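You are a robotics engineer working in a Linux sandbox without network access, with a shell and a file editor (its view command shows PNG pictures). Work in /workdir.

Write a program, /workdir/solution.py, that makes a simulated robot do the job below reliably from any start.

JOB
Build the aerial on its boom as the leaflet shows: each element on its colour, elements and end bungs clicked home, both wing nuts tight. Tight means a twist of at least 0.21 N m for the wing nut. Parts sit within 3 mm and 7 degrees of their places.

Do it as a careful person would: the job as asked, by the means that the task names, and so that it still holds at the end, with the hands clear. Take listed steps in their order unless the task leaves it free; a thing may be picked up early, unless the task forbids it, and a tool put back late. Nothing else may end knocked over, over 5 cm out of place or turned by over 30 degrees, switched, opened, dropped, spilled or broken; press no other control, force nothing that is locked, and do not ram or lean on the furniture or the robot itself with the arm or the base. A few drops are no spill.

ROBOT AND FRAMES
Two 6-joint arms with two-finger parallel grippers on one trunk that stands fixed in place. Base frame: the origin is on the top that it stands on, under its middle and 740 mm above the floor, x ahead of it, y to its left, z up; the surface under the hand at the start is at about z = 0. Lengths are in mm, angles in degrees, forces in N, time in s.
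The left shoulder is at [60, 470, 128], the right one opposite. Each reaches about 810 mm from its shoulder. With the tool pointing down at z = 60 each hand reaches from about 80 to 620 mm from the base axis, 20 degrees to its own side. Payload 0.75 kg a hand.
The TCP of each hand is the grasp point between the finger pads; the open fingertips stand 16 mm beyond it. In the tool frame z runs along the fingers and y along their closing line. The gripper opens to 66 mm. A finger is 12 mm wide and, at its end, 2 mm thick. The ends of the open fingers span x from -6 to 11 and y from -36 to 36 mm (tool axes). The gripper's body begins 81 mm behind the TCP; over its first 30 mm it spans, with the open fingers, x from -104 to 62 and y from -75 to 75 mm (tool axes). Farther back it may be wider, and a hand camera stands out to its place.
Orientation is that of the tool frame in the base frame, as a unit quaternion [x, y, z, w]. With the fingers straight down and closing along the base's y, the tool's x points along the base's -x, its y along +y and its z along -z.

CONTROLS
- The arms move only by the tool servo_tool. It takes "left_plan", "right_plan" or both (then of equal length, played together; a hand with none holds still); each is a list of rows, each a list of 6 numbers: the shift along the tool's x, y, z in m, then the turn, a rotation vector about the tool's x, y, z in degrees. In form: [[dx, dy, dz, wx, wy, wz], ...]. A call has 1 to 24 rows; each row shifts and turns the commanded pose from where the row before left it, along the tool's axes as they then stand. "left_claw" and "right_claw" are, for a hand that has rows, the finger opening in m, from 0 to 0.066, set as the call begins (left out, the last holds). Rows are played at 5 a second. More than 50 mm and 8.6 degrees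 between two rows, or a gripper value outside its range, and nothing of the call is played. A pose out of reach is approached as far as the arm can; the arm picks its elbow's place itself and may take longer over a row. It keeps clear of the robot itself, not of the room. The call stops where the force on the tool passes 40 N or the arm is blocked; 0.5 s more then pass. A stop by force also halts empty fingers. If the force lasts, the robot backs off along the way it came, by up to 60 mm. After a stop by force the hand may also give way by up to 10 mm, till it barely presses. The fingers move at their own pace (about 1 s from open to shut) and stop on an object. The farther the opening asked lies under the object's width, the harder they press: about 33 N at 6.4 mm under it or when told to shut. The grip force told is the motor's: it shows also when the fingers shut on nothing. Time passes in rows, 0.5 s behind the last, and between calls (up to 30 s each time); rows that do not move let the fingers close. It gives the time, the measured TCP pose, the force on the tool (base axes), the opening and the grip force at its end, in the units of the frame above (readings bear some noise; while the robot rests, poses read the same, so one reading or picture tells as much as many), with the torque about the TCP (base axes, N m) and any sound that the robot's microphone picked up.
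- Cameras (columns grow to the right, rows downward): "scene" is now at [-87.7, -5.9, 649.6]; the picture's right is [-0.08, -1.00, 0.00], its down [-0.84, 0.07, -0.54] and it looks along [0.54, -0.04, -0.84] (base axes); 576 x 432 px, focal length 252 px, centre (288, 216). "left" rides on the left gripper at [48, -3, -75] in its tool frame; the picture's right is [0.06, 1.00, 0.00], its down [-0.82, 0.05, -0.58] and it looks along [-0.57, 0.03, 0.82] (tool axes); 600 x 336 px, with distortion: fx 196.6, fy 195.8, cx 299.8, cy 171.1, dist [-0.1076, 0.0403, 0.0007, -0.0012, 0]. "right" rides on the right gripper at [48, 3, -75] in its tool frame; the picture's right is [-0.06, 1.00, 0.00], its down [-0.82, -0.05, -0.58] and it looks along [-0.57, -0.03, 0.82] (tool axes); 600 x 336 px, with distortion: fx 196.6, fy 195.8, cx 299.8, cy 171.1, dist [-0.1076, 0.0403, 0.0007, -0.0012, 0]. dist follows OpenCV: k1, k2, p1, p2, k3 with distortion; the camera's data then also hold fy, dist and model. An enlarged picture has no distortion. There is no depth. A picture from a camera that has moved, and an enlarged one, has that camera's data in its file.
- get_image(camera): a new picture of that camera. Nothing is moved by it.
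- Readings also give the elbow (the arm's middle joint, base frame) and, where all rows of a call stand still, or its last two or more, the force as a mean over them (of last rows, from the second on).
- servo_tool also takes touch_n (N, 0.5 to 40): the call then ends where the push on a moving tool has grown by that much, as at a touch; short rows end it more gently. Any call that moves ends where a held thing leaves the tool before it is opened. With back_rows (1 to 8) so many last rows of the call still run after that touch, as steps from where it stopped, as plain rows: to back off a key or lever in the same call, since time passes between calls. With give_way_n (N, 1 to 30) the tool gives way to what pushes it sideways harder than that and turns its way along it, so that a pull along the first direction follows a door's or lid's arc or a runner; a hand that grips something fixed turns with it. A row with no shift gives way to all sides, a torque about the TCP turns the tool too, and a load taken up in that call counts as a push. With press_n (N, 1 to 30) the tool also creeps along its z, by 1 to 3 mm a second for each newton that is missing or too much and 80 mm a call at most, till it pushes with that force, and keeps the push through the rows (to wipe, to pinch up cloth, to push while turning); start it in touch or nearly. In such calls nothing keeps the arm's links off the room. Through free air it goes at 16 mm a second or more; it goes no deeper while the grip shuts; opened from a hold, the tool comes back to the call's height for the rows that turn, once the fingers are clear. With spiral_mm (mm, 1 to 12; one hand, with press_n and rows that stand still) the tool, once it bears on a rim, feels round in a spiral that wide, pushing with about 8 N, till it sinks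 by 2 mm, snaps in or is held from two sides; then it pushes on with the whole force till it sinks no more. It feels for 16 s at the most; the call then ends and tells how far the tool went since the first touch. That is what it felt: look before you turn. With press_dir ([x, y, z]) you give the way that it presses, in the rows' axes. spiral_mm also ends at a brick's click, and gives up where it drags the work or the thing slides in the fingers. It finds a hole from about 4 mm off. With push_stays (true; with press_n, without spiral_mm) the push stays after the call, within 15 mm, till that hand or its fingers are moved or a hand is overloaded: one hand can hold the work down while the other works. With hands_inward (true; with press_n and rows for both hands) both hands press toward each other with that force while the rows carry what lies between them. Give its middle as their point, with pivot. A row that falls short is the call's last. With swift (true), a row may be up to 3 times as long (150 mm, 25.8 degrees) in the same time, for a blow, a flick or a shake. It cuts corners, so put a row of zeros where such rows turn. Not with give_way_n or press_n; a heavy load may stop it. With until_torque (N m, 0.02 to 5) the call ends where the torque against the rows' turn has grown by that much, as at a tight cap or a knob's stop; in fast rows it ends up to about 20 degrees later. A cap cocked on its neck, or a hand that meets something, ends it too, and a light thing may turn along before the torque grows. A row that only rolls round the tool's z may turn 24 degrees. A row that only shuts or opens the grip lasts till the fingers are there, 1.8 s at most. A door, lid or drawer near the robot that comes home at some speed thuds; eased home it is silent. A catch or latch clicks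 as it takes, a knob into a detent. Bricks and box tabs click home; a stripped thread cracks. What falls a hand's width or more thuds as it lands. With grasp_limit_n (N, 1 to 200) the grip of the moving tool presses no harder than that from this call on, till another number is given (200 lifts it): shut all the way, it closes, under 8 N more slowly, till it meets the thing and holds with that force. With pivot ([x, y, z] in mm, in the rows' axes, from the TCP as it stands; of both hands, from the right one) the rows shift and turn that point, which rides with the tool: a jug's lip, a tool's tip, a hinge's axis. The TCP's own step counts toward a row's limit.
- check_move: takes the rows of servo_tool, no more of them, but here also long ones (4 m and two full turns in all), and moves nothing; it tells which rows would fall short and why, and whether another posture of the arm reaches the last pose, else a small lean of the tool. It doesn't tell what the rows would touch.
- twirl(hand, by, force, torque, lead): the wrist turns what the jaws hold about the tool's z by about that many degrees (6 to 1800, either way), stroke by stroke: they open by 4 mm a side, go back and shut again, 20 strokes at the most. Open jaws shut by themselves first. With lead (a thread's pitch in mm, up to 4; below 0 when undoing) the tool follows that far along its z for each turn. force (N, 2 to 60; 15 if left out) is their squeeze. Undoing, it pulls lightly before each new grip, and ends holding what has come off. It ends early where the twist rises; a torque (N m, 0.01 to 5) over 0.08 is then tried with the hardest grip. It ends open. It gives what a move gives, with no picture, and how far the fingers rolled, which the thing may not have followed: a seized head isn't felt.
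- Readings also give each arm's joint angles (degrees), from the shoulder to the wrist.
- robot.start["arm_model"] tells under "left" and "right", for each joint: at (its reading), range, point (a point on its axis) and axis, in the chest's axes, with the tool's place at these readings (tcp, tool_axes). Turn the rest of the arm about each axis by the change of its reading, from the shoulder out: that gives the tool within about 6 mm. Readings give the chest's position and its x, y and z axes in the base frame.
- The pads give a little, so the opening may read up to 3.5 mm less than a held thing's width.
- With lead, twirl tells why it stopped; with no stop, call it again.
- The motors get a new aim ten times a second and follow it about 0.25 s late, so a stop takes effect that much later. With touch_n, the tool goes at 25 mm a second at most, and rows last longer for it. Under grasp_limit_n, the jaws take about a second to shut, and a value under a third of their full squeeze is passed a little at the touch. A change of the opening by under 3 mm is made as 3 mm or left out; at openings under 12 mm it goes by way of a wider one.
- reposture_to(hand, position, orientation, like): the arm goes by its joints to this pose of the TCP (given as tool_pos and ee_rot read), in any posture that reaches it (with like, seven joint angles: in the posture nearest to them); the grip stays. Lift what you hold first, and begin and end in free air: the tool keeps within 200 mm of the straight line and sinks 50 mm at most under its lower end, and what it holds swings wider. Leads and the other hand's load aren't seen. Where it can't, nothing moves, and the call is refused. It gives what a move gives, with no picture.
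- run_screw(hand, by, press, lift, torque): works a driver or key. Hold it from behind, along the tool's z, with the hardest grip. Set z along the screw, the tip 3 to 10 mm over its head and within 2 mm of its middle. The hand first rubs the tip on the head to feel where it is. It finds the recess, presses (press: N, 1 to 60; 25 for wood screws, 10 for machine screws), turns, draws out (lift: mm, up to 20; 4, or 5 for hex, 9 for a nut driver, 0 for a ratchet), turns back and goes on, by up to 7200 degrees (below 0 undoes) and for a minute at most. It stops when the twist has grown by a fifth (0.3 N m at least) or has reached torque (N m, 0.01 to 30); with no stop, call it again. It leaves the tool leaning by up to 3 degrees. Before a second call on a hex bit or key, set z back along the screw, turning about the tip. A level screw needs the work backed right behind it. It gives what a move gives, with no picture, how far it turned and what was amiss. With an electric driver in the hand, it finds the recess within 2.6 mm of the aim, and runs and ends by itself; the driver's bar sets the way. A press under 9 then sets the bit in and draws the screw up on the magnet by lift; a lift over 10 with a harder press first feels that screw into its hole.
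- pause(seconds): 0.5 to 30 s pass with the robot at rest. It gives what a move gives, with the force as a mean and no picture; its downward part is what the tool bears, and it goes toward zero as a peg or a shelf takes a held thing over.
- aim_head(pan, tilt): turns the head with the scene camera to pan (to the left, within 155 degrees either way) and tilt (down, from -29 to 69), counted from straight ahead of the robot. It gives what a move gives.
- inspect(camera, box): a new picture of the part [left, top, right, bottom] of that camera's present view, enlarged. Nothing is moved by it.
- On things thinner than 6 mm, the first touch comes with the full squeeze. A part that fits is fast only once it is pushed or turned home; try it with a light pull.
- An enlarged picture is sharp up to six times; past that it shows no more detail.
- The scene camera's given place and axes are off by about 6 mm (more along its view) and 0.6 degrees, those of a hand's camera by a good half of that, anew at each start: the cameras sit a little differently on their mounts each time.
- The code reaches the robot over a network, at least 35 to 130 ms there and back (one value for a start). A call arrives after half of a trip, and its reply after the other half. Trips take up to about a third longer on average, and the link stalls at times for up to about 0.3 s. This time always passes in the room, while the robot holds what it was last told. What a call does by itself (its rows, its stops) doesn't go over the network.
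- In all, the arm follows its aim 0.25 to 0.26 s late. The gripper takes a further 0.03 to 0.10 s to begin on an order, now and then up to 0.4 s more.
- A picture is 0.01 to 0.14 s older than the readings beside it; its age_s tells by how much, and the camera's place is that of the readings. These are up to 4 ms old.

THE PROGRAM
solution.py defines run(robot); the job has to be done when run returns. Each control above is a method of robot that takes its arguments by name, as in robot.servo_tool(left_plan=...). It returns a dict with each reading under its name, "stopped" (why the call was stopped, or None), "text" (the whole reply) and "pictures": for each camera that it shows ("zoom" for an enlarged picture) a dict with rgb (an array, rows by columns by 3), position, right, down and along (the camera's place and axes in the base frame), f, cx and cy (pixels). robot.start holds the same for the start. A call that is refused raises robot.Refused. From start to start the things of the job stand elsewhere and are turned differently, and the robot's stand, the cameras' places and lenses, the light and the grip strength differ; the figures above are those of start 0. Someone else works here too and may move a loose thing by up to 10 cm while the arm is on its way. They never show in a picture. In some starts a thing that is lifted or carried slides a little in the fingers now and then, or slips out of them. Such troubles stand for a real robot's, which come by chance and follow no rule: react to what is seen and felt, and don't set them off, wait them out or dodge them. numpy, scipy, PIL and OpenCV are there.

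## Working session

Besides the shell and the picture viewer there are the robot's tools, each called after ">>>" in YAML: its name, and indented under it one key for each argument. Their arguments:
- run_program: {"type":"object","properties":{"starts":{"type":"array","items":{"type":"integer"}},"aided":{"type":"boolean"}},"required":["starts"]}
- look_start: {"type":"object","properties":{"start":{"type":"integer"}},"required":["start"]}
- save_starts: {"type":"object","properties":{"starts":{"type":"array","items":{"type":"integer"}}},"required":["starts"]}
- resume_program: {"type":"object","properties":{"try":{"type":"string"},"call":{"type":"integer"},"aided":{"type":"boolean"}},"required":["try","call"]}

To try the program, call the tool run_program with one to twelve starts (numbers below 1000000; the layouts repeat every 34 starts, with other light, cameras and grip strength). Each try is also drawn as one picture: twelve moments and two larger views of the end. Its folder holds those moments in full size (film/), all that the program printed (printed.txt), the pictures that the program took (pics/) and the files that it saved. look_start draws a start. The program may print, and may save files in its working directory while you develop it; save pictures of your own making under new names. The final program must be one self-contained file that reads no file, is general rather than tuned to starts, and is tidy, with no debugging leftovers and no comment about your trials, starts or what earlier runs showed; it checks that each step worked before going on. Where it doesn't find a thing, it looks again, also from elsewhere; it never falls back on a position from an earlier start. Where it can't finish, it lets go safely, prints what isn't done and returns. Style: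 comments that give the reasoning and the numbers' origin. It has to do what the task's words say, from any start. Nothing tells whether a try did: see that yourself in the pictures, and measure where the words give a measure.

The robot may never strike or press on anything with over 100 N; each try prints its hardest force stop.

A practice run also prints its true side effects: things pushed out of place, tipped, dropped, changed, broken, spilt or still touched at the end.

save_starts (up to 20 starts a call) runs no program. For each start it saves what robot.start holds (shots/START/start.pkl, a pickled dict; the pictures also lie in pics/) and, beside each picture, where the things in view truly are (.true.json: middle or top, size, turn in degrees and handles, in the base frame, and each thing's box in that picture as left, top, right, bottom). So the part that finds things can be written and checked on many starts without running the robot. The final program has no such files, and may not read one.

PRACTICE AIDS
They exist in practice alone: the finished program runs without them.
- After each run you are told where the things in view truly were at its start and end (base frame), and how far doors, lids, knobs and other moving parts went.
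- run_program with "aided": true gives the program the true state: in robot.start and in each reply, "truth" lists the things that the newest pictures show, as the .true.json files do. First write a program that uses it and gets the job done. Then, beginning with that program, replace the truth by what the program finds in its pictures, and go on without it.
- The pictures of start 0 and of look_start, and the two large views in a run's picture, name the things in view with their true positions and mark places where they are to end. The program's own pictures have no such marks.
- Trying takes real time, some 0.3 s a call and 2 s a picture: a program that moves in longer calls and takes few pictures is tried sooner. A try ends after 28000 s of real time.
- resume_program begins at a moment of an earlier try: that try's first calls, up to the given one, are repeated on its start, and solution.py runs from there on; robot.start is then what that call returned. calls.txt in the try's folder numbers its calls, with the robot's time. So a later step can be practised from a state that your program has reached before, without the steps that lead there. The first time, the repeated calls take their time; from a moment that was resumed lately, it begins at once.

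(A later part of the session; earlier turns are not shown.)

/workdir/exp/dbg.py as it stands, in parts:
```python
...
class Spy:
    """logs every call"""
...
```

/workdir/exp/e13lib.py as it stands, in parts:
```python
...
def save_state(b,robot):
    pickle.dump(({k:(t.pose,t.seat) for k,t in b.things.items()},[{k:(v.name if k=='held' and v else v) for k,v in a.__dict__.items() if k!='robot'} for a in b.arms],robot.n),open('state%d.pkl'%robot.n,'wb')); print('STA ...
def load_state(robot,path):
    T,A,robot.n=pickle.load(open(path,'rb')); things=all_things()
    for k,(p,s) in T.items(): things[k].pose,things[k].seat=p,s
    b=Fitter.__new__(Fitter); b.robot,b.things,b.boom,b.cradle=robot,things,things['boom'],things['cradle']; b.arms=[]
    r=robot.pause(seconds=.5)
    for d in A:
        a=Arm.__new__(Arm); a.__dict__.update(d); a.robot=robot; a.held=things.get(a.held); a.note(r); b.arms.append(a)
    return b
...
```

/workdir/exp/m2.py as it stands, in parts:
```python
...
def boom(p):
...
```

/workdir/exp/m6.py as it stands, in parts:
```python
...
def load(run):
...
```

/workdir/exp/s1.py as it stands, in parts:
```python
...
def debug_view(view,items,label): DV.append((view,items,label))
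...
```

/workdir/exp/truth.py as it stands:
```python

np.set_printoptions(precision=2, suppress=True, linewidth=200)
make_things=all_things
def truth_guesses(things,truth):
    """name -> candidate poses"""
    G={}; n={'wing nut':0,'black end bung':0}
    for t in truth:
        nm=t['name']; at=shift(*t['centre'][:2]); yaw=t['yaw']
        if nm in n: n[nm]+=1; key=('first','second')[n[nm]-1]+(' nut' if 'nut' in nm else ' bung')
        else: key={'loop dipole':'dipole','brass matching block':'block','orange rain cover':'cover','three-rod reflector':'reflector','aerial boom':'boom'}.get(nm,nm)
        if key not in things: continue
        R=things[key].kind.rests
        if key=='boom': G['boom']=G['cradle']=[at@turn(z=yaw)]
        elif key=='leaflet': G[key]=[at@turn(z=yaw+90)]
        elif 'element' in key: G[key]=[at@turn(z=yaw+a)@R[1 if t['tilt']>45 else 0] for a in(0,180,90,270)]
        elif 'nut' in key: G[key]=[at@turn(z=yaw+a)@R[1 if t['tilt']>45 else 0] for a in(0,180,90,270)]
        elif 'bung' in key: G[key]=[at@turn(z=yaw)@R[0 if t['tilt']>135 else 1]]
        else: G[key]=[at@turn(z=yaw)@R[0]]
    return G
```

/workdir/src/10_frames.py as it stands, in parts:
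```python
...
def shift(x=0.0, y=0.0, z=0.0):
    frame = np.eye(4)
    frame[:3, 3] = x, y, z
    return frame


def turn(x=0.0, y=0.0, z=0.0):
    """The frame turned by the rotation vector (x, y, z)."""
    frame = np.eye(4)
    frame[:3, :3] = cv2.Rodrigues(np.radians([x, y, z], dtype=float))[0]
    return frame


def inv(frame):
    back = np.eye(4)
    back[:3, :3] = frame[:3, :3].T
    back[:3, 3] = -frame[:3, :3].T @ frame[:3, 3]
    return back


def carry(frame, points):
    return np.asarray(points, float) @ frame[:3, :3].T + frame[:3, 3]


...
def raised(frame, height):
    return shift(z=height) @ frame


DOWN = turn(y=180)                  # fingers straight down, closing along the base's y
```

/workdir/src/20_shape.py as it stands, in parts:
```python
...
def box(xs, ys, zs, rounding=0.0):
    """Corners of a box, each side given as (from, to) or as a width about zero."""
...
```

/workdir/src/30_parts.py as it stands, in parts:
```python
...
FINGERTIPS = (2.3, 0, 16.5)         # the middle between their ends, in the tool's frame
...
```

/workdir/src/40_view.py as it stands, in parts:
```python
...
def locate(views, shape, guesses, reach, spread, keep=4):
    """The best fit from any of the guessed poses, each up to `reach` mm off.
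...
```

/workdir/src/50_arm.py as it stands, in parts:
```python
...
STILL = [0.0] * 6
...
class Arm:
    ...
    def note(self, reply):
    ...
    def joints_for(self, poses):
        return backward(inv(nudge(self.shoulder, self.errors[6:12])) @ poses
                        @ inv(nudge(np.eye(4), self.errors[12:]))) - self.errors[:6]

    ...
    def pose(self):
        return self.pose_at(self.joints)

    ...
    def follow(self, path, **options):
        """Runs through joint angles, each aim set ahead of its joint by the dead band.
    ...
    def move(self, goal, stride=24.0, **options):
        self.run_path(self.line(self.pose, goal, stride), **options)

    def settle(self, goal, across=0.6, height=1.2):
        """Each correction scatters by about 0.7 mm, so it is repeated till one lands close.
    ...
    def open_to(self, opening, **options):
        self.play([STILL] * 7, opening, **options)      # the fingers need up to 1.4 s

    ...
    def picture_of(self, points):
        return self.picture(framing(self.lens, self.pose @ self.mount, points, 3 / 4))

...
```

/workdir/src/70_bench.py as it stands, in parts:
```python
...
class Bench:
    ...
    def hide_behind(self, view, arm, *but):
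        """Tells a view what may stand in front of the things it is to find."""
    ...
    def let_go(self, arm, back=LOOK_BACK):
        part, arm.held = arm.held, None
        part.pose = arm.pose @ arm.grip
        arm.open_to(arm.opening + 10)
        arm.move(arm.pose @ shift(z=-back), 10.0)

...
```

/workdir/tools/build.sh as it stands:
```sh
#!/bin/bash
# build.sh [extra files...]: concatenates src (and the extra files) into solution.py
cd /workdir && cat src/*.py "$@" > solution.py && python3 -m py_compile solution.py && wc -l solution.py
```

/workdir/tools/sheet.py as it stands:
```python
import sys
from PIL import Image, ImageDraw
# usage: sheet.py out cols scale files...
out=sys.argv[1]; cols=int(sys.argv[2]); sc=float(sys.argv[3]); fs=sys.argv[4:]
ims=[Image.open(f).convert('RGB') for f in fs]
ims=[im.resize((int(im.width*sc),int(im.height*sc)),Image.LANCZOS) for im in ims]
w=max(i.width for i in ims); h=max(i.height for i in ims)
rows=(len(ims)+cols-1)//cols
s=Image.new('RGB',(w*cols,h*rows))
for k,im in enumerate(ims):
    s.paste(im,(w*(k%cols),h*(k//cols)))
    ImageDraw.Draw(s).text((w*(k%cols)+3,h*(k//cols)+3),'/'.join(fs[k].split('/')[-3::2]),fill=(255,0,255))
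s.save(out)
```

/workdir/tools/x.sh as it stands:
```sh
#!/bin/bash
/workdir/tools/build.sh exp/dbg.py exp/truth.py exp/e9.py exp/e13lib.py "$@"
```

>>> resume_program:
  try: "029_start19"
  call: 332
  aided: true

```text
start 19: the program crashed; ended at 686 s after 22 calls; force stops 0; side effects: aerial nut0 is still touched; picture: runs/030_start19/film.png
truly, at the start (base frame, mm): loop dipole middle [464.0, 400.0, 9.0], turned 64.0 degrees; brass matching block middle [253.0, -204.0, 9.0], turned 33.0 degrees; orange rain cover middle [307.0, 139.0, 11.0], turned -49.0 degrees; three-rod reflector middle [291.0, 240.0, 42.0], turned 87.0 degrees; red element middle [376.0, -643.0, 9.0], turned 6.0 degrees; yellow element middle [382.0, -389.0, 9.0], turned 64.0 degrees; green element middle [332.0, -478.0, 9.0], turned -98.0 degrees; blue element middle [531.0, -588.0, 9.0], turned -165.0 degrees; white element middle [205.0, -473.0, 9.0], turned 15.0 degrees; wing nut middle [437.0, -275.0, 7.0], turned -111.0 degrees; wing nut middle [120.0, -277.0, 7.0], turned -94.0 degrees; black end bung middle [315.0, 29.0, 12.0], turned -74.0 degrees; black end bung middle [259.0, -69.0, 12.0], turned -64.0 degrees; aerial boom middle [378.0, -110.0, 56.0], turned -90.0 degrees; leaflet middle [623.0, -141.0, 133.0], turned -100.0 degrees
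truly, at the end (base frame, mm): loop dipole middle [377.0, -42.0, 45.0], turned 90.0 degrees; orange rain cover middle [377.0, -43.0, 60.0], turned 0.0 degrees; three-rod reflector middle [377.0, 57.0, 78.0], turned -89.0 degrees; red element middle [376.0, -643.0, 9.0], turned 6.0 degrees; yellow element middle [382.0, -389.0, 9.0], turned 64.0 degrees; green element middle [332.0, -478.0, 9.0], turned -98.0 degrees; white element middle [205.0, -473.0, 9.0], turned 15.0 degrees; wing nut middle [378.0, -42.0, 84.0], turned -87.0 degrees; wing nut middle [120.0, -277.0, 7.0], turned -94.0 degrees; black end bung middle [315.0, 29.0, 12.0], turned -74.0 degrees; black end bung middle [259.0, -69.0, 12.0], turned -64.0 degrees; aerial boom middle [377.0, -110.0, 56.0], turned -90.0 degrees; leaflet middle [623.0, -141.0, 133.0], turned -100.0 degrees; tool block middle [368.0, 770.0, 35.0], turned 0.0 degrees
over nut [ 0.27 -0.55 85.6 ] yaw 0 j6 142 [-1.8 -3.3 -1.5] [0.13, -0.07, 0.01] 12.4 None [([376.0, -42.0, 93.0], -89.0, 1, [84.0, 102.0])]
84 nut [-0.25 -1.04 85.78] yaw 0 j6 142 [-2.9 -3.3 -2.1] [0.06, -0.06, 0.0] 12.4 None [([376.0, -41.0, 93.0], -89.0, 0, [84.0, 102.0])]
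82.5 nut [-1.96  0.58 85.17] yaw -0 j6 142 [1.  0.9 0.1] [0.01, 0.02, 0.01] 12.4 None [([377.0, -40.0, 93.0], -89.0, 1, [83.0, 102.0])]
81 nut [ 0.08 -0.36 80.38] yaw 0 j6 142 [-2.2 -2.5 -2.4] [0.09, -0.05, 0.01] 12.4 None [([376.0, -42.0, 88.0], -89.0, 4, [78.0, 98.0])]
79.5 nut [ 0.13  0.49 79.89] yaw 0 j6 142 [1.4 1.5 0.8] [-0.06, 0.08, -0.01] 12.4 None [([377.0, -41.0, 88.0], -89.0, 4, [77.0, 98.0])]
78 nut [-0.42 -0.08 79.28] yaw 0 j6 142 [0.7 0.8 1.9] [-0.16, 0.05, 0.01] 12.4 None [([377.0, -41.0, 87.0], -89.0, 4, [77.0, 97.0])]
push3 nut [ 0.18  0.39 76.47] yaw -0 j6 142 [1.45 1.57 5.43] [0.03, -0.13, 0.01] 12.4 None [([377.0, -42.0, 84.0], -87.0, 0, [75.0, 93.0])]
eased nut [-0.15  0.71 76.57] yaw -0 j6 142 [1.6  1.66 6.25] [-0.1, 0.2, -0.03] 12.4 None [([378.0, -42.0, 84.0], -87.0, 0, [75.0, 93.0])]
Traceback (most recent call last):
  File "solution.py", line 1721, in run
    arm.move(at(h-.5,45*k),8.); say('turn %d'%(45*k))
    ~~~~~~~~^^^^^^^^^^^^^^^^^^
  File "solution.py", line 750, in move
    self.run_path(self.line(self.pose, goal, stride), **options)
    ~~~~~~~~~~~~~^^^^^^^^^^^^^^^^^^^^^^^^^^^^^^^^^^^^^^^^^^^^^^^
  File "solution.py", line 744, in run_path
    raise Trouble("out of reach")
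<run_path>.Trouble: out of reach
```

```bash
cd /workdir && cat > exp/e16.py <<'E'
def nut_truth(robot,arm):
    r=robot.get_image(camera=arm.side); tr=r['truth']; tr=tr['things'] if isinstance(tr,dict) else tr
    return [(t['centre'],t['yaw'],t['tilt'],t['foot_top_z']) for t in tr if 'nut' in t['name'] and t['centre'][2]>30]
def run(robot):
    robot=Spy(robot); b=load_state(robot,'/workdir/runs/029_start19/state332.pkl'); robot.n+=22
    place,side=pickle.load(open('/workdir/runs/029_start19/place.pkl','rb')); arm=[a for a in b.arms if a.side==side][0]
    def at(h,roll=0): return raised(place@turn(z=-roll),h-72)@inv(arm.grip)
    def say(w): 
        n=inv(place)@arm.pose@arm.grip
        print(w,'nut',n[:3,3]+(0,0,72),'yaw %.0f'%np.degrees(np.arctan2(n[1,0],n[0,0])),'j6 %.0f'%arm.joints[5],arm.force,arm.reply[side+'_torque'],arm.opening,arm.reply.get('heard'),arm.reply['stopped'],nut_truth(robot,arm))
    def roll(h,a,z,**o):
        n=int(abs(z-a)/5)+1
        return arm.follow([arm.joints_for(at(h,r)) for r in np.linspace(a,z,n+1)[1:]],**o)
    h=76.5
    for k in range(8):
        arm.open_to(26); say('open')
        if k<2: v=arm.picture_of(carry(arm.pose,box(70,70,(-25,45)))); debug_view(v,[(arm.held.shape,arm.pose@arm.grip)],'open')
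        arm.move(at(h+21),8.); roll(h+21,0,-180); arm.move(at(h,-180),8.); arm.settle(at(h,-180),.6,1.); arm.open_to(0); say('shut')
        for a in (-180,-120,-60):
            s=roll(h-.3,a,a+60,until_torque=.15); say('turned')
            if s: save_state(b,robot); return
        h-=.4
E
tools/x.sh exp/e16.py; tail -2 runs/030_start19/calls.txt
```

```text
1726 solution.py
353 685.8 s servo_tool
354 685.8 s get_image
```

>>> resume_program:
  try: "030_start19"
  call: 354
  aided: true

```text
start 19: the program ran to its end; ended at 970 s after 149 calls; force stops 0; side effects: aerial nut0 is still touched; picture: runs/031_start19/film.png
truly, at the start (base frame, mm): loop dipole middle [464.0, 400.0, 9.0], turned 64.0 degrees; brass matching block middle [253.0, -204.0, 9.0], turned 33.0 degrees; orange rain cover middle [307.0, 139.0, 11.0], turned -49.0 degrees; three-rod reflector middle [291.0, 240.0, 42.0], turned 87.0 degrees; red element middle [376.0, -643.0, 9.0], turned 6.0 degrees; yellow element middle [382.0, -389.0, 9.0], turned 64.0 degrees; green element middle [332.0, -478.0, 9.0], turned -98.0 degrees; blue element middle [531.0, -588.0, 9.0], turned -165.0 degrees; white element middle [205.0, -473.0, 9.0], turned 15.0 degrees; wing nut middle [437.0, -275.0, 7.0], turned -111.0 degrees; wing nut middle [120.0, -277.0, 7.0], turned -94.0 degrees; black end bung middle [315.0, 29.0, 12.0], turned -74.0 degrees; black end bung middle [259.0, -69.0, 12.0], turned -64.0 degrees; aerial boom middle [378.0, -110.0, 56.0], turned -90.0 degrees; leaflet middle [623.0, -141.0, 133.0], turned -100.0 degrees
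truly, at the end (base frame, mm): loop dipole middle [378.0, -50.0, 45.0], turned 90.0 degrees; orange rain cover middle [378.0, -50.0, 60.0], turned 0.0 degrees; three-rod reflector middle [378.0, 49.0, 78.0], turned -90.0 degrees; red element middle [376.0, -643.0, 9.0], turned 6.0 degrees; yellow element middle [382.0, -389.0, 9.0], turned 64.0 degrees; green element middle [332.0, -478.0, 9.0], turned -98.0 degrees; white element middle [205.0, -473.0, 9.0], turned 15.0 degrees; wing nut middle [379.0, -50.0, 82.0], turned -69.0 degrees; wing nut middle [120.0, -277.0, 7.0], turned -94.0 degrees; black end bung middle [315.0, 29.0, 12.0], turned -74.0 degrees; black end bung middle [259.0, -69.0, 12.0], turned -64.0 degrees; aerial boom middle [378.0, -118.0, 57.0], turned -90.0 degrees; leaflet middle [623.0, -141.0, 133.0], turned -100.0 degrees; electric cross screwdriver middle [368.0, 769.0, 159.0], turned 0.0 degrees; way bar (green end pushed in: it drives in; red: o middle [368.0, 764.0, 108.0], slid to 5.0 (shut -5.0, open 5.0); electric cross screwdriver shaft middle [368.0, 770.0, 55.0], turned to -0.0 degrees (shut 0.0, open 360.0)
truly, parts that move: way bar (green end pushed in: it drives in; red: o slides from -5 (shut) to 5 (open) mm: 5 at the start, 5 to 5 on the way, 5 at the end; electric cross screwdriver shaft turns from 0 (shut) to 360 (open) degrees: -0 at the start, -0 to -0 on the way, -0 at the end
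0, -43.0, 83.0], -127.0, 0, [74.0, 92.0])]
turned nut [ 1.36  1.86 74.95] yaw 60 j6 82 [ 1.7 -1.8  0.2] [0.01, -0.16, 0.01] 11.7 None None [([377.0, -41.0, 83.0], 173.0, 1, [74.0, 92.0])]
turned nut [-1.59 -0.25 75.  ] yaw 0 j6 142 [1.9 1.3 2.2] [0.01, 0.04, 0.08] 11.7 None None [([376.0, -37.0, 83.0], 113.0, 1, [73.0, 92.0])]
open nut [-2.45 -1.81 75.  ] yaw 0 j6 142 [0.48 0.19 0.12] [0.03, -0.08, 0.02] 25.8 None None [([377.0, -37.0, 83.0], 113.0, 0, [74.0, 92.0])]
shut nut [ 0.37 -0.39 74.41] yaw 180 j6 -37 [-3.17 -4.15  0.  ] [0.09, -0.07, 0.0] 11.5 None None [([376.0, -37.0, 83.0], 113.0, 1, [74.0, 92.0])]
turned nut [-2.42 -2.2  73.99] yaw 121 j6 22 [-3.7 -3.2  0.4] [0.07, 0.05, 0.02] 11.5 None None [([378.0, -36.0, 82.0], 54.0, 0, [73.0, 91.0])]
turned nut [-6.06 -2.08 73.97] yaw 60 j6 82 [1.2 6.9 4.4] [-0.06, 0.15, 0.03] 11.5 None None [([379.0, -37.0, 82.0], -7.0, 0, [73.0, 91.0])]
turned nut [ 2.29  1.87 73.67] yaw -0 j6 142 [-0.1  4.9  2. ] [0.07, 0.05, 0.01] 11.5 None None [([379.0, -47.0, 82.0], -68.0, 0, [73.0, 91.0])]
open nut [ 2.72  1.7  73.68] yaw -0 j6 142 [-0.25 -0.33  0.06] [0.07, -0.06, -0.01] 25.5 None None [([379.0, -47.0, 82.0], -68.0, 0, [73.0, 91.0])]
shut nut [ 0.6   0.47 72.53] yaw -180 j6 -37 [2.63 3.19 3.8 ] [-0.13, 0.07, 0.04] 11.5 None None [([377.0, -48.0, 82.0], -72.0, 1, [73.0, 92.0])]
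turned nut [ 4.55  4.24 72.68] yaw 120 j6 22 [4.3 0.5 4.8] [-0.25, 0.1, 0.07] 11.5 None None [([375.0, -48.0, 82.0], -133.0, 3, [73.0, 92.0])]
turned nut [ 1.23  1.72 72.87] yaw 60 j6 82 [ 3.5 -2.   0.1] [0.13, -0.12, 0.0] 11.7 None None [([373.0, -39.0, 82.0], 169.0, 6, [72.0, 93.0])]
turned nut [-0.9  -1.42 72.69] yaw 0 j6 142 [ 1.4 -1.9  0.5] [-0.02, -0.09, 0.02] 11.7 None None [([376.0, -34.0, 82.0], 109.0, 2, [73.0, 92.0])]
open nut [-3.84 -5.16 72.97] yaw 0 j6 142 [ 0.5   0.15 -0.41] [-0.04, 0.02, 0.02] 25.8 None None [([378.0, -34.0, 82.0], 109.0, 0, [73.0, 91.0])]
shut nut [-1.38  0.58 69.49] yaw -180 j6 -37 [0.83 1.62 1.06] [-0.07, 0.08, 0.0] 11.5 None None [([377.0, -34.0, 82.0], 109.0, 1, [73.0, 91.0])]
turned nut [-0.02 -3.29 70.49] yaw 120 j6 22 [-3.1 -4.1 -0.3] [0.15, -0.07, 0.01] 11.5 None None [([378.0, -38.0, 83.0], 51.0, 1, [74.0, 92.0])]
turned nut [-3.37 -1.47 69.49] yaw 60 j6 82 [1.6 5.9 4.7] [-0.23, 0.15, 0.01] 11.5 None None [([380.0, -40.0, 82.0], -8.0, 1, [72.0, 91.0])]
turned nut [ 3.87  1.63 69.47] yaw -1 j6 142 [-0.6 -1.  -0.4] [0.16, -0.08, -0.01] 11.5 None None [([379.0, -50.0, 82.0], -69.0, 1, [72.0, 91.0])]
```

```bash
cd /workdir && cut -c1-170 runs/031_start19/printed.txt | head -26; python3 tools/sheet.py /tmp/a.png 2 1 runs/031_start19/v00[12].jpg
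```

```text
open nut [ 0.28  0.49 76.77] yaw -0 j6 142 [-1.93 -2.6  -0.48] [0.06, -0.07, -0.03] 26.5 None None [([378.0, -42.0, 84.0], -87.0, 0, [75.0, 93.0])]
[v1]shut nut [ 0.59 -0.11 77.39] yaw -180 j6 -37 [-1.12 -1.96 -0.05] [0.11, -0.06, 0.01] 12.2 None None [([376.0, -42.0, 85.0], -83.0, 1, [76.0, 95.0])]
turned nut [-0.02  1.12 78.07] yaw 120 j6 22 [ 2.4 -0.9  2.7] [-0.63, -0.29, 0.07] 12.4 None None [([377.0, -41.0, 86.0], -141.0, 1, [77.0, 96.0])]
turned nut [-0.07  0.63 76.49] yaw 60 j6 82 [ 0.2  2.2 -1.6] [-0.09, -0.03, 0.0] 11.7 None None [([377.0, -40.0, 84.0], 170.0, 0, [75.0, 93.0])]
turned nut [-1.07  0.07 76.09] yaw 0 j6 142 [ 0.6  1.3 -2. ] [0.04, -0.07, 0.0] 11.7 None None [([377.0, -39.0, 84.0], 111.0, 1, [75.0, 93.0])]
open nut [-0.97 -0.14 76.29] yaw 0 j6 142 [ 0.98  1.09 -0.34] [0.09, -0.03, 0.04] 25.8 None None [([377.0, -39.0, 84.0], 111.0, 0, [75.0, 93.0])]
[v2]shut nut [ 0.25  0.18 77.62] yaw 180 j6 -37 [-1.31 -1.4  -0.28] [0.09, 0.02, 0.01] 11.5 None None [([376.0, -39.0, 84.0], 111.0, 1, [75.0, 94.0])]
turned nut [-0.5  -0.25 77.32] yaw 120 j6 22 [ 0.9  1.  -0.1] [-0.06, 0.17, 0.01] 11.5 None None [([378.0, -40.0, 84.0], 52.0, 1, [75.0, 93.0])]
turned nut [-1.95  0.28 76.93] yaw 60 j6 82 [-0.7  0.2 -0.2] [0.04, -0.12, -0.03] 11.5 None None [([378.0, -40.0, 84.0], -7.0, 0, [75.0, 93.0])]
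turned nut [ 0.11  0.63 76.9 ] yaw 0 j6 142 [-1.6 -0.7 -0.1] [0.15, -0.12, 0.01] 11.5 None None [([378.0, -42.0, 84.0], -67.0, 0, [75.0, 93.0])]
open nut [ 1.12  0.95 76.61] yaw 0 j6 142 [0.32 0.34 0.15] [-0.09, 0.04, -0.01] 25.5 None None [([377.0, -43.0, 84.0], -67.0, 0, [75.0, 93.0])]
shut nut [ 0.38 -0.16 75.53] yaw -180 j6 -37 [-0.75 -1.02  0.22] [0.07, -0.05, 0.0] 11.7 None None [([377.0, -43.0, 84.0], -67.0, 1, [75.0, 93.0])]
turned nut [ 1.33  2.6  75.24] yaw 120 j6 22 [2.4 1.4 6. ] [-0.17, 0.07, 0.02] 11.7 None None [([377.0, -43.0, 84.0], -127.0, 0, [75.0, 93.0])]
turned nut [ 2.04  1.44 75.09] yaw 60 j6 82 [ 1.1 -1.4  2.4] [-0.09, 0.03, 0.05] 11.7 None None [([377.0, -42.0, 84.0], 173.0, 1, [74.0, 93.0])]
turned nut [-0.11 -0.09 74.99] yaw -0 j6 142 [ 0.6 -2.9  0.1] [-0.04, -0.04, 0.03] 11.7 None None [([377.0, -39.0, 83.0], 113.0, 1, [74.0, 93.0])]
open nut [-2.18 -2.84 74.89] yaw 0 j6 142 [0.64 0.25 0.86] [-0.1, 0.05, 0.02] 25.8 None None [([377.0, -39.0, 83.0], 113.0, 0, [74.0, 92.0])]
shut nut [ 0.32  0.19 75.47] yaw 180 j6 -37 [ 0.08  0.12 -0.3 ] [0.03, 0.03, -0.02] 11.7 None None [([377.0, -39.0, 84.0], 113.0, 1, [75.0, 93.0])]
turned nut [-1.72 -0.49 77.5 ] yaw 120 j6 22 [-0.9 -0.4 -2.4] [0.08, 0.07, 0.01] 11.7 None None [([378.0, -38.0, 86.0], 54.0, 1, [77.0, 95.0])]
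turned nut [-2.41 -0.1  74.64] yaw 60 j6 82 [-0.7  0.6 -1.6] [0.03, -0.03, -0.01] 11.7 None None [([379.0, -39.0, 83.0], -6.0, 0, [74.0, 92.0])]
turned nut [ 1.05  1.27 74.4 ] yaw -0 j6 142 [ 1.8  1.3 -1.9] [0.05, -0.06, -0.01] 11.7 None None [([378.0, -44.0, 83.0], -66.0, 0, [74.0, 92.0])]
open nut [ 1.5   1.18 74.7 ] yaw -0 j6 142 [-0.28  0.01 -0.98] [0.06, -0.03, -0.03] 25.8 None None [([378.0, -44.0, 83.0], -66.0, 0, [74.0, 92.0])]
shut nut [ 0.77 -0.06 75.65] yaw 180 j6 -37 [-2.27 -2.98 -0.14] [0.11, -0.08, 0.04] 11.7 None None [([377.0, -44.0, 84.0], -68.0, 2, [74.0, 93.0])]
turned nut [ 0.92  2.88 75.02] yaw 120 j6 22 [ 0.  -1.6 -0.2] [0.06, -0.08, 0.03] 11.7 None None [([377.0, -43.0, 83.0], -127.0, 0, [74.0, 92.0])]
turned nut [ 1.36  1.86 74.95] yaw 60 j6 82 [ 1.7 -1.8  0.2] [0.01, -0.16, 0.01] 11.7 None None [([377.0, -41.0, 83.0], 173.0, 1, [74.0, 92.0])]
turned nut [-1.59 -0.25 75.  ] yaw 0 j6 142 [1.9 1.3 2.2] [0.01, 0.04, 0.08] 11.7 None None [([376.0, -37.0, 83.0], 113.0, 1, [73.0, 92.0])]
open nut [-2.45 -1.81 75.  ] yaw 0 j6 142 [0.48 0.19 0.12] [0.03, -0.08, 0.02] 25.8 None None [([377.0, -37.0, 83.0], 113.0, 0, [74.0, 92.0])]
```

View /tmp/a.png

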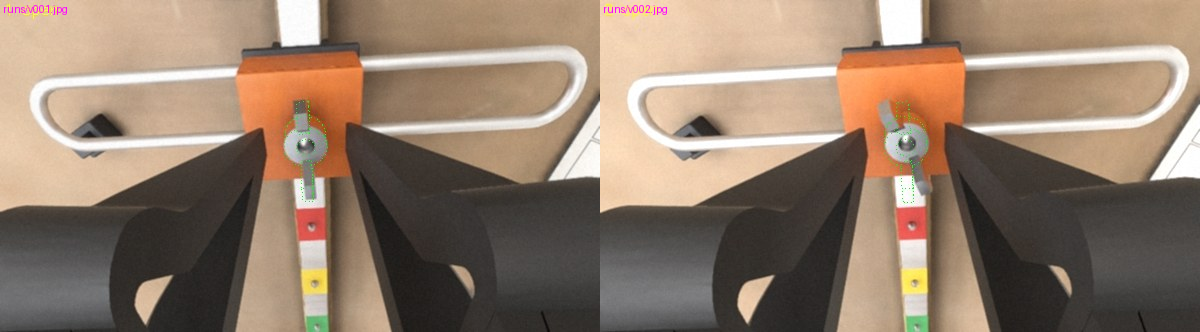

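```bash
cd /workdir
cat > exp/e17.py <<'E'
def nut_truth(robot,arm):
    r=robot.get_image(camera=arm.side); tr=r['truth']; tr=tr['things'] if isinstance(tr,dict) else tr
    return [(t['centre'],t['yaw'],t['tilt']) for t in tr if 'nut' in t['name'] and t['centre'][2]>30]
FORK=19.
def see_nut(b,arm,nut):
    view=arm.picture_of(carry(nut.pose,box(56,56,(-5,25)))); b.hide_behind(view,arm,nut,b.boom)
    fit=locate([view],nut.shape,[nut.pose@turn(z=a) for a in range(0,180,12)],8,(3,3,2,.5,.5,8),keep=6)
    debug_view(view,[(nut.shape,fit.pose)],'nut %.2f'%fit.support)
    if fit.support>.3: nut.pose=fit.pose
    print(' nut %.2f'%fit.support,fit.pose[:3,3],'yaw %.0f'%np.degrees(np.arctan2(fit.pose[1,0],fit.pose[0,0])))
def fork(b,robot,arm,nut,lean,strokes=14):
    side=arm.side
    def say(w): print(w,'j6 %.0f'%arm.joints[5],arm.force,arm.reply[side+'_torque'],arm.opening,arm.reply.get('heard'),arm.reply['stopped'],nut_truth(robot,arm))
    tilt=turn(*-lean*b.boom.pose[:3,1])
    def at(roll,up=0): return shift(*nut.pose[:3,3]+(0,0,11))@tilt@DOWN@turn(z=roll)@shift(z=4-up)@inv(shift(*FINGERTIPS))
    def roll(a,z,up=0,step=6,**o):
        return arm.follow([arm.joints_for(at(r,up)) for r in np.linspace(a,z,int(abs(z-a)/step)+2)[1:]],**o)
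    zero=-arm.joints_for(at(0))[5]
    for k in range(strokes):
        see_nut(b,arm,nut)
        wing=(inv(at(0))@nut.pose)[:2,0]; a=np.degrees(np.arctan2(wing[1],wing[0]))+10   # tool x along the wings
        a=(a-(zero-160))%180+zero-160
        now=zero+arm.joints[5]
        roll(now,a,24,7.5,opening=FORK); arm.settle(at(a,24),1,2); arm.move(at(a),6.); arm.settle(at(a),1.,1.5); say('in')
        end=min(zero+160,a+225)
        s=roll(a,end,until_torque=.12); say('rolled %.0f'%(end-a))
        if s: return at,zero
        now=zero+arm.joints[5]; roll(now,now-15); arm.move(at(now-15,24),8.)
def run(robot):
    robot=Spy(robot); b=load_state(robot,'/workdir/runs/029_start19/state332.pkl'); robot.n+=22
    arm=b.arms[1]; nut=arm.held; b.let_go(arm,24)
    at,zero=fork(b,robot,arm,nut,0)
    save_state(b,robot); robot.loud=True
    for k in range(14):
        r=robot.servo_tool(right_plan=[[0,0,0,0,0,1.5]]+[STILL]*4); arm.note(r)
E
tools/x.sh exp/e17.py
```

```text
1739 solution.py
```

>>> resume_program:
  try: "030_start19"
  call: 354
  aided: true

```text
start 19: the program ran to its end; ended at 1071 s after 193 calls; force stops 0; side effects: aerial nut0 is still touched; picture: runs/032_start19/film.png
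truly, at the start (base frame, mm): loop dipole middle [464.0, 400.0, 9.0], turned 64.0 degrees; brass matching block middle [253.0, -204.0, 9.0], turned 33.0 degrees; orange rain cover middle [307.0, 139.0, 11.0], turned -49.0 degrees; three-rod reflector middle [291.0, 240.0, 42.0], turned 87.0 degrees; red element middle [376.0, -643.0, 9.0], turned 6.0 degrees; yellow element middle [382.0, -389.0, 9.0], turned 64.0 degrees; green element middle [332.0, -478.0, 9.0], turned -98.0 degrees; blue element middle [531.0, -588.0, 9.0], turned -165.0 degrees; white element middle [205.0, -473.0, 9.0], turned 15.0 degrees; wing nut middle [437.0, -275.0, 7.0], turned -111.0 degrees; wing nut middle [120.0, -277.0, 7.0], turned -94.0 degrees; black end bung middle [315.0, 29.0, 12.0], turned -74.0 degrees; black end bung middle [259.0, -69.0, 12.0], turned -64.0 degrees; aerial boom middle [378.0, -110.0, 56.0], turned -90.0 degrees; leaflet middle [623.0, -141.0, 133.0], turned -100.0 degrees
truly, at the end (base frame, mm): loop dipole middle [378.0, -35.0, 45.0], turned 89.0 degrees; orange rain cover middle [377.0, -34.0, 60.0], turned 0.0 degrees; three-rod reflector middle [377.0, 64.0, 78.0], turned -90.0 degrees; yellow element middle [382.0, -389.0, 9.0], turned 64.0 degrees; green element middle [332.0, -478.0, 9.0], turned -98.0 degrees; blue element middle [531.0, -588.0, 9.0], turned -165.0 degrees; white element middle [205.0, -473.0, 9.0], turned 15.0 degrees; wing nut middle [378.0, -34.0, 80.0], turned -144.0 degrees; wing nut middle [120.0, -277.0, 7.0], turned -94.0 degrees; black end bung middle [315.0, 29.0, 12.0], turned -74.0 degrees; black end bung middle [259.0, -69.0, 12.0], turned -64.0 degrees; aerial boom middle [378.0, -102.0, 56.0], turned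 -90.0 degrees; leaflet middle [623.0, -141.0, 133.0], turned -100.0 degrees; electric cross screwdriver middle [368.0, 769.0, 159.0], turned 0.0 degrees; way bar (green end pushed in: it drives in; red: o middle [368.0, 764.0, 108.0], slid to 5.0 (shut -5.0, open 5.0); electric cross screwdriver shaft middle [368.0, 770.0, 55.0], turned to -0.0 degrees (shut 0.0, open 360.0)
truly, parts that move: way bar (green end pushed in: it drives in; red: o slides from -5 (shut) to 5 (open) mm: 5 at the start, 5 to 5 on the way, 5 at the end; electric cross screwdriver shaft turns from 0 (shut) to 360 (open) degrees: -0 at the start, -0 to -0 on the way, -0 at the end
 213 j6 48 [2.7 3.4 3. ] [-0.08, 0.07, 0.02] 18.9 None stopped in row 18 (right hand): the torque grew by the amount asked; the commanded pose is now the measured one [([378.0, -34.0, 80.0], -129.0, 0)]
STATE 533
    #534 servo_tool {'right_plan': 5} t=1051 p=[379.2 -31.7  94.8] q=[53.3 40.7  0.  53.5  1.9 85.2 49.2] F=[-2.95 -3.17 -2.43] T=[ 0.07 -0.07  0.04] w=18.9 g=1 | 
    #535 servo_tool {'right_plan': 5} t=1052 p=[380.  -31.9  94.7] q=[53.2 40.7  0.  53.5  1.7 85.  50.3] F=[2.99 2.56 3.67] T=[-0.08  0.07  0.08] w=19.1 g=2 | 
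    #536 servo_tool {'right_plan': 5} t=1054 p=[380.  -32.   94.7] q=[53.2 40.7  0.  53.6  1.8 85.  51.6] F=[2.25 1.57 2.26] T=[-0.06 -0.03  0.15] w=19.1 g=2 | 
    #537 servo_tool {'right_plan': 5} t=1056 p=[379.9 -31.9  94.8] q=[53.2 40.7  0.  53.5  1.9 85.  52.9] F=[-2.31 -3.92 -0.38] T=[ 0.06 -0.08  0.16] w=19.1 g=2 | 
    #538 servo_tool {'right_plan': 5} t=1057 p=[380.  -31.8  94.8] q=[53.2 40.7  0.  53.5  1.9 85.  54.6] F=[-1.5  -2.99  0.22] T=[-0.01 -0.04  0.15] w=19.3 g=2 | 
    #539 servo_tool {'right_plan': 5} t=1059 p=[380.4 -31.8  94.7] q=[53.2 40.7  0.  53.5  1.8 84.9 56.1] F=[ 0.22 -1.19  2.7 ] T=[-0.01 -0.05  0.22] w=19.8 g=4 | 
    #540 servo_tool {'right_plan': 5} t=1060 p=[380.4 -31.9  94.7] q=[53.2 40.7  0.  53.5  1.8 84.9 57.3] F=[-0.08 -1.95  1.13] T=[ 0.01 -0.02  0.21] w=19.8 g=4 | 
    #541 servo_tool {'right_plan': 5} t=1062 p=[380.5 -32.   94.7] q=[53.1 40.7  0.  53.5  1.8 84.9 59.1] F=[ 0.06 -1.77  1.33] T=[-0.04 -0.02  0.16] w=19.8 g=4 | 
    #542 servo_tool {'right_plan': 5} t=1063 p=[380.7 -31.8  94.7] q=[53.1 40.7  0.  53.5  1.8 84.9 60.3] F=[-0.3  -2.08  1.  ] T=[-0.02 -0.02  0.21] w=20.0 g=5 | 
    #543 servo_tool {'right_plan': 5} t=1065 p=[380.7 -31.9  94.7] q=[53.1 40.7  0.  53.5  1.8 84.9 62.1] F=[-0.13 -1.7   1.55] T=[-0.02 -0.01  0.18] w=20.0 g=4 | 
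    #544 servo_tool {'right_plan': 5} t=1066 p=[380.8 -31.9  94.8] q=[53.1 40.7  0.  53.5  1.9 84.9 63.1] F=[-0.1  -2.23  1.24] T=[-0.03 -0.03  0.23] w=20.0 g=5 | 
    #545 servo_tool {'right_plan': 5} t=1068 p=[380.8 -32.1  94.8] q=[53.1 40.7  0.  53.6  1.9 84.9 64.7] F=[-0.29 -2.36  1.66] T=[-0.04 -0.03  0.27] w=20.0 g=5 | 
    #546 servo_tool {'right_plan': 5} t=1070 p=[380.9 -32.2  94.8] q=[53.1 40.7  0.  53.6  1.9 85.  66.2] F=[-0.28 -2.22  1.48] T=[0.02 0.02 0.23] w=20.0 g=5 | 
    #547 servo_tool {'right_plan': 5} t=1071 p=[380.9 -32.3  94.8] q=[53.1 40.7  0.  53.6  1.9 85.  67.8] F=[ 0.89 -1.01  1.88] T=[ 0.   -0.02  0.25] w=20.2 g=5 |
```

```bash
cd /workdir && d=$(ls -d runs/* | tail -1); echo $d; cut -c1-230 $d/printed.txt | head -60
```

```text
runs/032_start19
[v1] nut 0.70 [378.37 -40.17  76.49] yaw -87
in j6 -30 [-1.3 -0.4 -0.9] [-0.01, 0.05, 0.01] 19.3 None None [([378.0, -42.0, 84.0], -87.0, 0)]
rolled 191 j6 160 [ 1.5 -0.3  0.2] [0.06, -0.03, 0.03] 19.1 None None [([378.0, -40.0, 84.0], 120.0, 0)]
[v2] nut 0.70 [378.88 -38.87  76.22] yaw -60
in j6 -57 [1.  2.1 0.1] [-0.04, 0.0, 0.0] 18.6 None None [([378.0, -40.0, 84.0], 120.0, 0)]
rolled 217 j6 160 [ 0.6  0.  -1.2] [0.04, -0.05, 0.07] 19.1 None None [([378.0, -38.0, 84.0], -57.0, 0)]
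[v3] nut 0.66 [379.01 -36.45  75.96] yaw -57
in j6 -59 [-0.8 -0.4  0.5] [0.01, -0.02, 0.0] 18.6 None None [([378.0, -38.0, 84.0], -57.0, 0)]
rolled 220 j6 160 [-0.7 -1.  -0.9] [0.11, -0.05, 0.03] 18.9 None None [([377.0, -38.0, 83.0], 116.0, 1)]
[v4] nut 0.68 [378.82 -36.19  76.  ] yaw -64
in j6 -52 [ 0.2 -0.1 -0.5] [0.04, -0.02, 0.0] 18.6 None None [([378.0, -38.0, 83.0], 116.0, 0)]
rolled 213 j6 160 [2.9 2.4 1.3] [-0.06, 0.06, 0.03] 19.1 None None [([378.0, -38.0, 83.0], -62.0, 0)]
[v5] nut 0.68 [378.88 -35.67  75.69] yaw -62
in j6 -55 [ 0.7  0.5 -0.7] [-0.02, -0.03, -0.01] 18.6 None None [([378.0, -37.0, 83.0], -62.0, 0)]
rolled 216 j6 160 [ 0.2  0.5 -0.2] [0.06, -0.07, 0.05] 18.9 None None [([377.0, -37.0, 83.0], 115.0, 1)]
[v6] nut 0.66 [378.79 -35.56  75.7 ] yaw 115
in j6 -52 [-0.1 -0.3  0.3] [-0.08, 0.03, -0.01] 18.6 None None [([378.0, -37.0, 82.0], 115.0, 0)]
rolled 213 j6 160 [2.5 0.8 3.3] [-0.07, 0.11, 0.05] 19.1 None None [([378.0, -35.0, 82.0], -59.0, 0)]
[v7] nut 0.64 [379.13 -33.49  74.74] yaw 121
in j6 -57 [0.7 2.  1.2] [0.05, -0.02, 0.0] 18.6 None None [([378.0, -35.0, 82.0], -59.0, 0)]
rolled 218 j6 160 [2.3 2.7 0.3] [-0.04, -0.01, 0.02] 18.9 None None [([377.0, -35.0, 82.0], 116.0, 1)]
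[v8] nut 0.65 [379.19 -33.18  74.53] yaw 116
in j6 -52 [-1.4 -2.3 -0.4] [0.0, 0.03, 0.01] 18.6 None None [([378.0, -35.0, 82.0], 116.0, 0)]
rolled 213 j6 160 [-2.4 -4.6  0.3] [0.04, 0.01, 0.02] 18.6 None None [([378.0, -35.0, 81.0], -63.0, 0)]
[v9] nut 0.64 [379.14 -33.14  74.45] yaw 117
in j6 -53 [3.9 4.9 0.4] [-0.09, 0.0, 0.03] 18.6 None None [([378.0, -35.0, 81.0], -63.0, 0)]
rolled 215 j6 160 [2.7 3.4 0.8] [-0.07, 0.02, -0.01] 18.9 None None [([378.0, -34.0, 81.0], 121.0, 0)]
[v10] nut 0.63 [379.16 -32.29  74.24] yaw 121
in j6 -57 [-1.4 -1.3  0.1] [-0.07, -0.01, 0.0] 18.6 None None [([378.0, -34.0, 81.0], 121.0, 0)]
rolled 219 j6 160 [3.4 2.9 5.3] [-0.04, 0.1, -0.01] 18.9 None None [([378.0, -34.0, 80.0], -63.0, 0)]
[v11] nut 0.63 [379.21 -32.16  73.77] yaw 117
in j6 -53 [1.4 0.5 0.4] [0.05, -0.02, 0.0] 18.6 None None [([378.0, -34.0, 80.0], -63.0, 0)]
rolled 215 j6 160 [ 0.5 -0.3 -1.6] [0.01, 0.0, 0.06] 19.1 None None [([378.0, -34.0, 80.0], 118.0, 0)]
[v12] nut 0.63 [378.77 -32.13  73.58] yaw 118
in j6 -54 [-0.7 -0.4  0.9] [-0.08, -0.01, 0.0] 18.6 None None [([378.0, -34.0, 80.0], 118.0, 0)]
rolled 215 j6 161 [-0.1 -0.1 -1.3] [0.07, -0.04, 0.03] 18.9 None None [([378.0, -34.0, 80.0], -64.0, 0)]
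[v13] nut 0.63 [378.87 -32.09  73.25] yaw 116
in j6 -52 [-3.  -3.5 -1.3] [0.04, -0.08, -0.02] 18.6 None None [([378.0, -34.0, 80.0], -64.0, 0)]
rolled 213 j6 48 [2.7 3.4 3. ] [-0.08, 0.07, 0.02] 18.9 None stopped in row 18 (right hand): the torque grew by the amount asked; the commanded pose is now the measured one [([378.0, -34.0, 80.0], -129.0, 0)]
STATE 533
    #534 servo_tool {'right_plan': 5} t=1051 p=[379.2 -31.7  94.8] q=[53.3 40.7  0.  53.5  1.9 85.2 49.2] F=[-2.95 -3.17 -2.43] T=[ 0.07 -0.07  0.04] w=18.9 g=1 | 
    #535 servo_tool {'right_plan': 5} t=1052 p=[380.  -31.9  94.7] q=[53.2 40.7  0.  53.5  1.7 85.  50.3] F=[2.99 2.56 3.67] T=[-0.08  0.07  0.08] w=19.1 g=2 | 
    #536 servo_tool {'right_plan': 5} t=1054 p=[380.  -32.   94.7] q=[53.2 40.7  0.  53.6  1.8 85.  51.6] F=[2.25 1.57 2.26] T=[-0.06 -0.03  0.15] w=19.1 g=2 | 
    #537 servo_tool {'right_plan': 5} t=1056 p=[379.9 -31.9  94.8] q=[53.2 40.7  0.  53.5  1.9 85.  52.9] F=[-2.31 -3.92 -0.38] T=[ 0.06 -0.08  0.16] w=19.1 g=2 | 
    #538 servo_tool {'right_plan': 5} t=1057 p=[380.  -31.8  94.8] q=[53.2 40.7  0.  53.5  1.9 85.  54.6] F=[-1.5  -2.99  0.22] T=[-0.01 -0.04  0.15] w=19.3 g=2 | 
    #539 servo_tool {'right_plan': 5} t=1059 p=[380.4 -31.8  94.7] q=[53.2 40.7  0.  53.5  1.8 84.9 56.1] F=[ 0.22 -1.19  2.7 ] T=[-0.01 -0.05  0.22] w=19.8 g=4 | 
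    #540 servo_tool {'right_plan': 5} t=1060 p=[380.4 -31.9  94.7] q=[53.2 40.7  0.  53.5  1.8 84.9 57.3] F=[-0.08 -1.95  1.13] T=[ 0.01 -0.02  0.21] w=19.8 g=4 | 
    #541 servo_tool {'right_plan': 5} t=1062 p=[380.5 -32.   94.7] q=[53.1 40.7  0.  53.5  1.8 84.9 59.1] F=[ 0.06 -1.77  1.33] T=[-0.04 -0.02  0.16] w=19.8 g=4 | 
    #542 servo_tool {'right_plan': 5} t=1063 p=[380.7 -31.8  94.7] q=[53.1 40.7  0.  53.5  1.8 84.9 60.3] F=[-0.3  -2.08  1.  ] T=[-0.02 -0.02  0.21] w=20.0 g=5 | 
    #543 servo_tool {'right_plan': 5} t=1065 p=[380.7 -31.9  94.7] q=[53.1 40.7  0.  53.5  1.8 84.9 62.1] F=[-0.13 -1.7   1.55] T=[-0.02 -0.01  0.18] w=20.0 g=4 | 
    #544 servo_tool {'right_plan': 5} t=1066 p=[380.8 -31.9  94.8] q=[53.1 40.7  0.  53.5  1.9 84.9 63.1] F=[-0.1  -2.23  1.24] T=[-0.03 -0.03  0.23] w=20.0 g=5 | 
    #545 servo_tool {'right_plan': 5} t=1068 p=[380.8 -32.1  94.8] q=[53.1 40.7  0.  53.6  1.9 84.9 64.7] F=[-0.29 -2.36  1.66] T=[-0.04 -0.03  0.27] w=20.0 g=5 | 
    #546 servo_tool {'right_plan': 5} t=1070 p=[380.9 -32.2  94.8] q=[53.1 40.7  0.  53.6  1.9 85.  66.2] F=[-0.28 -2.22  1.48] T=[0.02 0.02 0.23] w=20.0 g=5 | 
    #547 servo_tool {'right_plan': 5} t=1071 p=[380.9 -32.3  94.8] q=[53.1 40.7  0.  53.6  1.9 85.  67.8] F=[ 0.89 -1.01  1.88] T=[ 0.   -0.02  0.25] w=20.2 g=5 | 
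```

```bash
cd /workdir && python3 - <<'E'
s=open('exp/e17.py').read()
open('exp/e17lib.py','w').write(s[:s.index('def run(robot)')])
E
cat > exp/e18.py <<'E'
def run(robot):
    robot=Spy(robot); b=load_state(robot,'/workdir/runs/032_start19/state533.pkl'); arm=b.arms[1]
    for k in range(24):
        r=robot.servo_tool(right_plan=[[0,0,0,0,0,2]]*2+[STILL]*5); arm.note(r)
        print('j6 %.1f'%arm.joints[5],arm.force,r['right_torque'],arm.opening,r['right_gripper_force'],r.get('heard'),r['stopped'],nut_truth(robot,arm))
    print(r['text'][:1500])
E
tools/x.sh exp/e17lib.py exp/e18.py
```

```text
1738 solution.py
```

>>> resume_program:
  try: "032_start19"
  call: 547
  aided: true

```text
start 19: the program ran to its end; ended at 1123 s after 49 calls; force stops 0; side effects: none; picture: runs/033_start19/film.png
truly, at the start (base frame, mm): loop dipole middle [464.0, 400.0, 9.0], turned 64.0 degrees; brass matching block middle [253.0, -204.0, 9.0], turned 33.0 degrees; orange rain cover middle [307.0, 139.0, 11.0], turned -49.0 degrees; three-rod reflector middle [291.0, 240.0, 42.0], turned 87.0 degrees; red element middle [376.0, -643.0, 9.0], turned 6.0 degrees; yellow element middle [382.0, -389.0, 9.0], turned 64.0 degrees; green element middle [332.0, -478.0, 9.0], turned -98.0 degrees; blue element middle [531.0, -588.0, 9.0], turned -165.0 degrees; white element middle [205.0, -473.0, 9.0], turned 15.0 degrees; wing nut middle [437.0, -275.0, 7.0], turned -111.0 degrees; wing nut middle [120.0, -277.0, 7.0], turned -94.0 degrees; black end bung middle [315.0, 29.0, 12.0], turned -74.0 degrees; black end bung middle [259.0, -69.0, 12.0], turned -64.0 degrees; aerial boom middle [378.0, -110.0, 56.0], turned -90.0 degrees; leaflet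 middle [623.0, -141.0, 133.0], turned -100.0 degrees
truly, at the end (base frame, mm): loop dipole middle [378.0, -35.0, 45.0], turned 89.0 degrees; orange rain cover middle [377.0, -34.0, 60.0], turned -1.0 degrees; three-rod reflector middle [379.0, 64.0, 78.0], turned -90.0 degrees; yellow element middle [382.0, -389.0, 9.0], turned 64.0 degrees; green element middle [332.0, -478.0, 9.0], turned -98.0 degrees; white element middle [205.0, -473.0, 9.0], turned 15.0 degrees; wing nut middle [378.0, -34.0, 79.0], turned -179.0 degrees; wing nut middle [120.0, -277.0, 7.0], turned -94.0 degrees; black end bung middle [315.0, 29.0, 12.0], turned -74.0 degrees; black end bung middle [259.0, -69.0, 12.0], turned -64.0 degrees; aerial boom middle [378.0, -102.0, 56.0], turned -90.0 degrees; leaflet middle [623.0, -141.0, 133.0], turned -100.0 degrees; electric cross screwdriver middle [368.0, 769.0, 159.0], turned 0.0 degrees; way bar (green end pushed in: it drives in; red: o middle [368.0, 764.0, 108.0], slid to 5.0 (shut -5.0, open 5.0); electric cross screwdriver shaft middle [368.0, 770.0, 55.0], turned to -0.0 degrees (shut 0.0, open 360.0); tool block middle [368.0, 770.0, 35.0], turned 0.0 degrees
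truly, parts that move: way bar (green end pushed in: it drives in; red: o slides from -5 (shut) to 5 (open) mm: 5 at the start, 5 to 5 on the way, 5 at the end; electric cross screwdriver shaft turns from 0 (shut) to 360 (open) degrees: -0 at the start, -0 to -0 on the way, -0 at the end
6.0, 0)]
j6 108.3 [ 0.22 -1.05  0.16] [-0.04, 0.05, 0.0] 18.6 0.0 None stopped in row 5 (right hand): the held thing left the tool; the commanded pose is now the measured one [([378.0, -34.0, 80.0], -179.0, 0)]
j6 111.9 [-3.15 -4.72 -1.59] [0.09, -0.08, 0.02] 18.6 0.0 None None [([378.0, -34.0, 80.0], -179.0, 0)]
j6 115.8 [-2.23 -2.99 -1.01] [0.07, -0.04, 0.0] 18.6 0.0 None None [([378.0, -34.0, 79.0], -179.0, 0)]
j6 120.0 [-1.69 -2.18 -0.73] [0.04, 0.01, 0.03] 18.6 0.0 None None [([378.0, -34.0, 79.0], -179.0, 0)]
j6 124.1 [1.21 1.66 0.8 ] [-0.07, 0.08, 0.0] 18.6 0.0 None None [([378.0, -34.0, 79.0], -179.0, 0)]
j6 128.3 [0.37 0.21 0.15] [0.03, 0.0, 0.03] 18.6 0.2 None None [([378.0, -34.0, 79.0], -179.0, 0)]
j6 131.9 [2.02 3.21 1.27] [-0.1, 0.07, 0.0] 18.6 0.1 None None [([378.0, -34.0, 79.0], -179.0, 0)]
j6 136.1 [0.05 0.11 0.06] [0.0, -0.02, 0.03] 18.6 0.1 None None [([378.0, -34.0, 79.0], -179.0, 0)]
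j6 139.8 [1.1  1.84 0.82] [-0.07, 0.06, 0.06] 18.6 0.0 None None [([378.0, -34.0, 79.0], -179.0, 0)]
j6 144.0 [0.78 0.93 0.85] [-0.03, 0.08, 0.0] 18.6 0.2 None None [([378.0, -34.0, 79.0], -179.0, 0)]
j6 148.1 [1.46 1.85 0.88] [-0.06, 0.06, 0.0] 18.6 0.0 None None [([378.0, -34.0, 79.0], -179.0, 0)]
j6 152.1 [-1.94 -2.22 -0.86] [0.08, -0.04, 0.03] 18.6 0.1 None None [([378.0, -34.0, 79.0], -179.0, 0)]
j6 156.1 [-2.34 -3.18 -0.85] [0.09, -0.04, 0.01] 18.6 0.1 None None [([378.0, -34.0, 79.0], -179.0, 0)]
j6 160.1 [2.52 3.22 3.68] [-0.06, 0.1, 0.01] 18.6 0.4 None None [([378.0, -34.0, 79.0], -179.0, 0)]
j6 163.7 [0.92 1.18 0.72] [-0.1, 0.05, 0.04] 18.6 0.0 None None [([378.0, -34.0, 79.0], -179.0, 0)]
time: 1123.2
left_tool_pos: [251.8, 472.7, 296.6]
left_ee_rot: [-0.014, 0.999, -0.029, -0.001]
left_wrist_force: [-0.9, -0.7, -0.1]
left_mean force: [0.21, 0.02, 0.02]
left_torque: [0.04, 0.02, 0.02]
left_gripper_width: 23.0
left_gripper_force: 0.0
left_joint angles: [-4.1, -29.7, 0.0, 104.7, 3.4, 105.4, -1.7]
left_elbow: [-36.9, 463.1, 417.9]
right_tool_pos: [383.6, -34.2, 99.4]
right_ee_rot: [0.825, 0.564, 0.004, -0.02]
right_wrist_force: [0.7, 1.0, 1.7]
right_mean force: [0.92, 1.18, 0.72]
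right_torque: [-0.1, 0.05, 0.04]
right_gripper_width: 18.6
right_gripper_force: 0.0
right_joint angles: [52.7, 40.2, 0.0, 53.6, 2.0, 85.0, 163.7]
right_elbow: [204.9, -280.0, 319.0]
right joints allow a turn about the tool's z of: [10.0, -340.0]
chest position: [0.0, -0.1, 128.0]
chest axes: [[1.0, 0.0, 0.0], [0.0, 1.0, 0.0], [0.0, 0.0, 1.0]]
head pan, tilt: [-5.3, 57.6]
```

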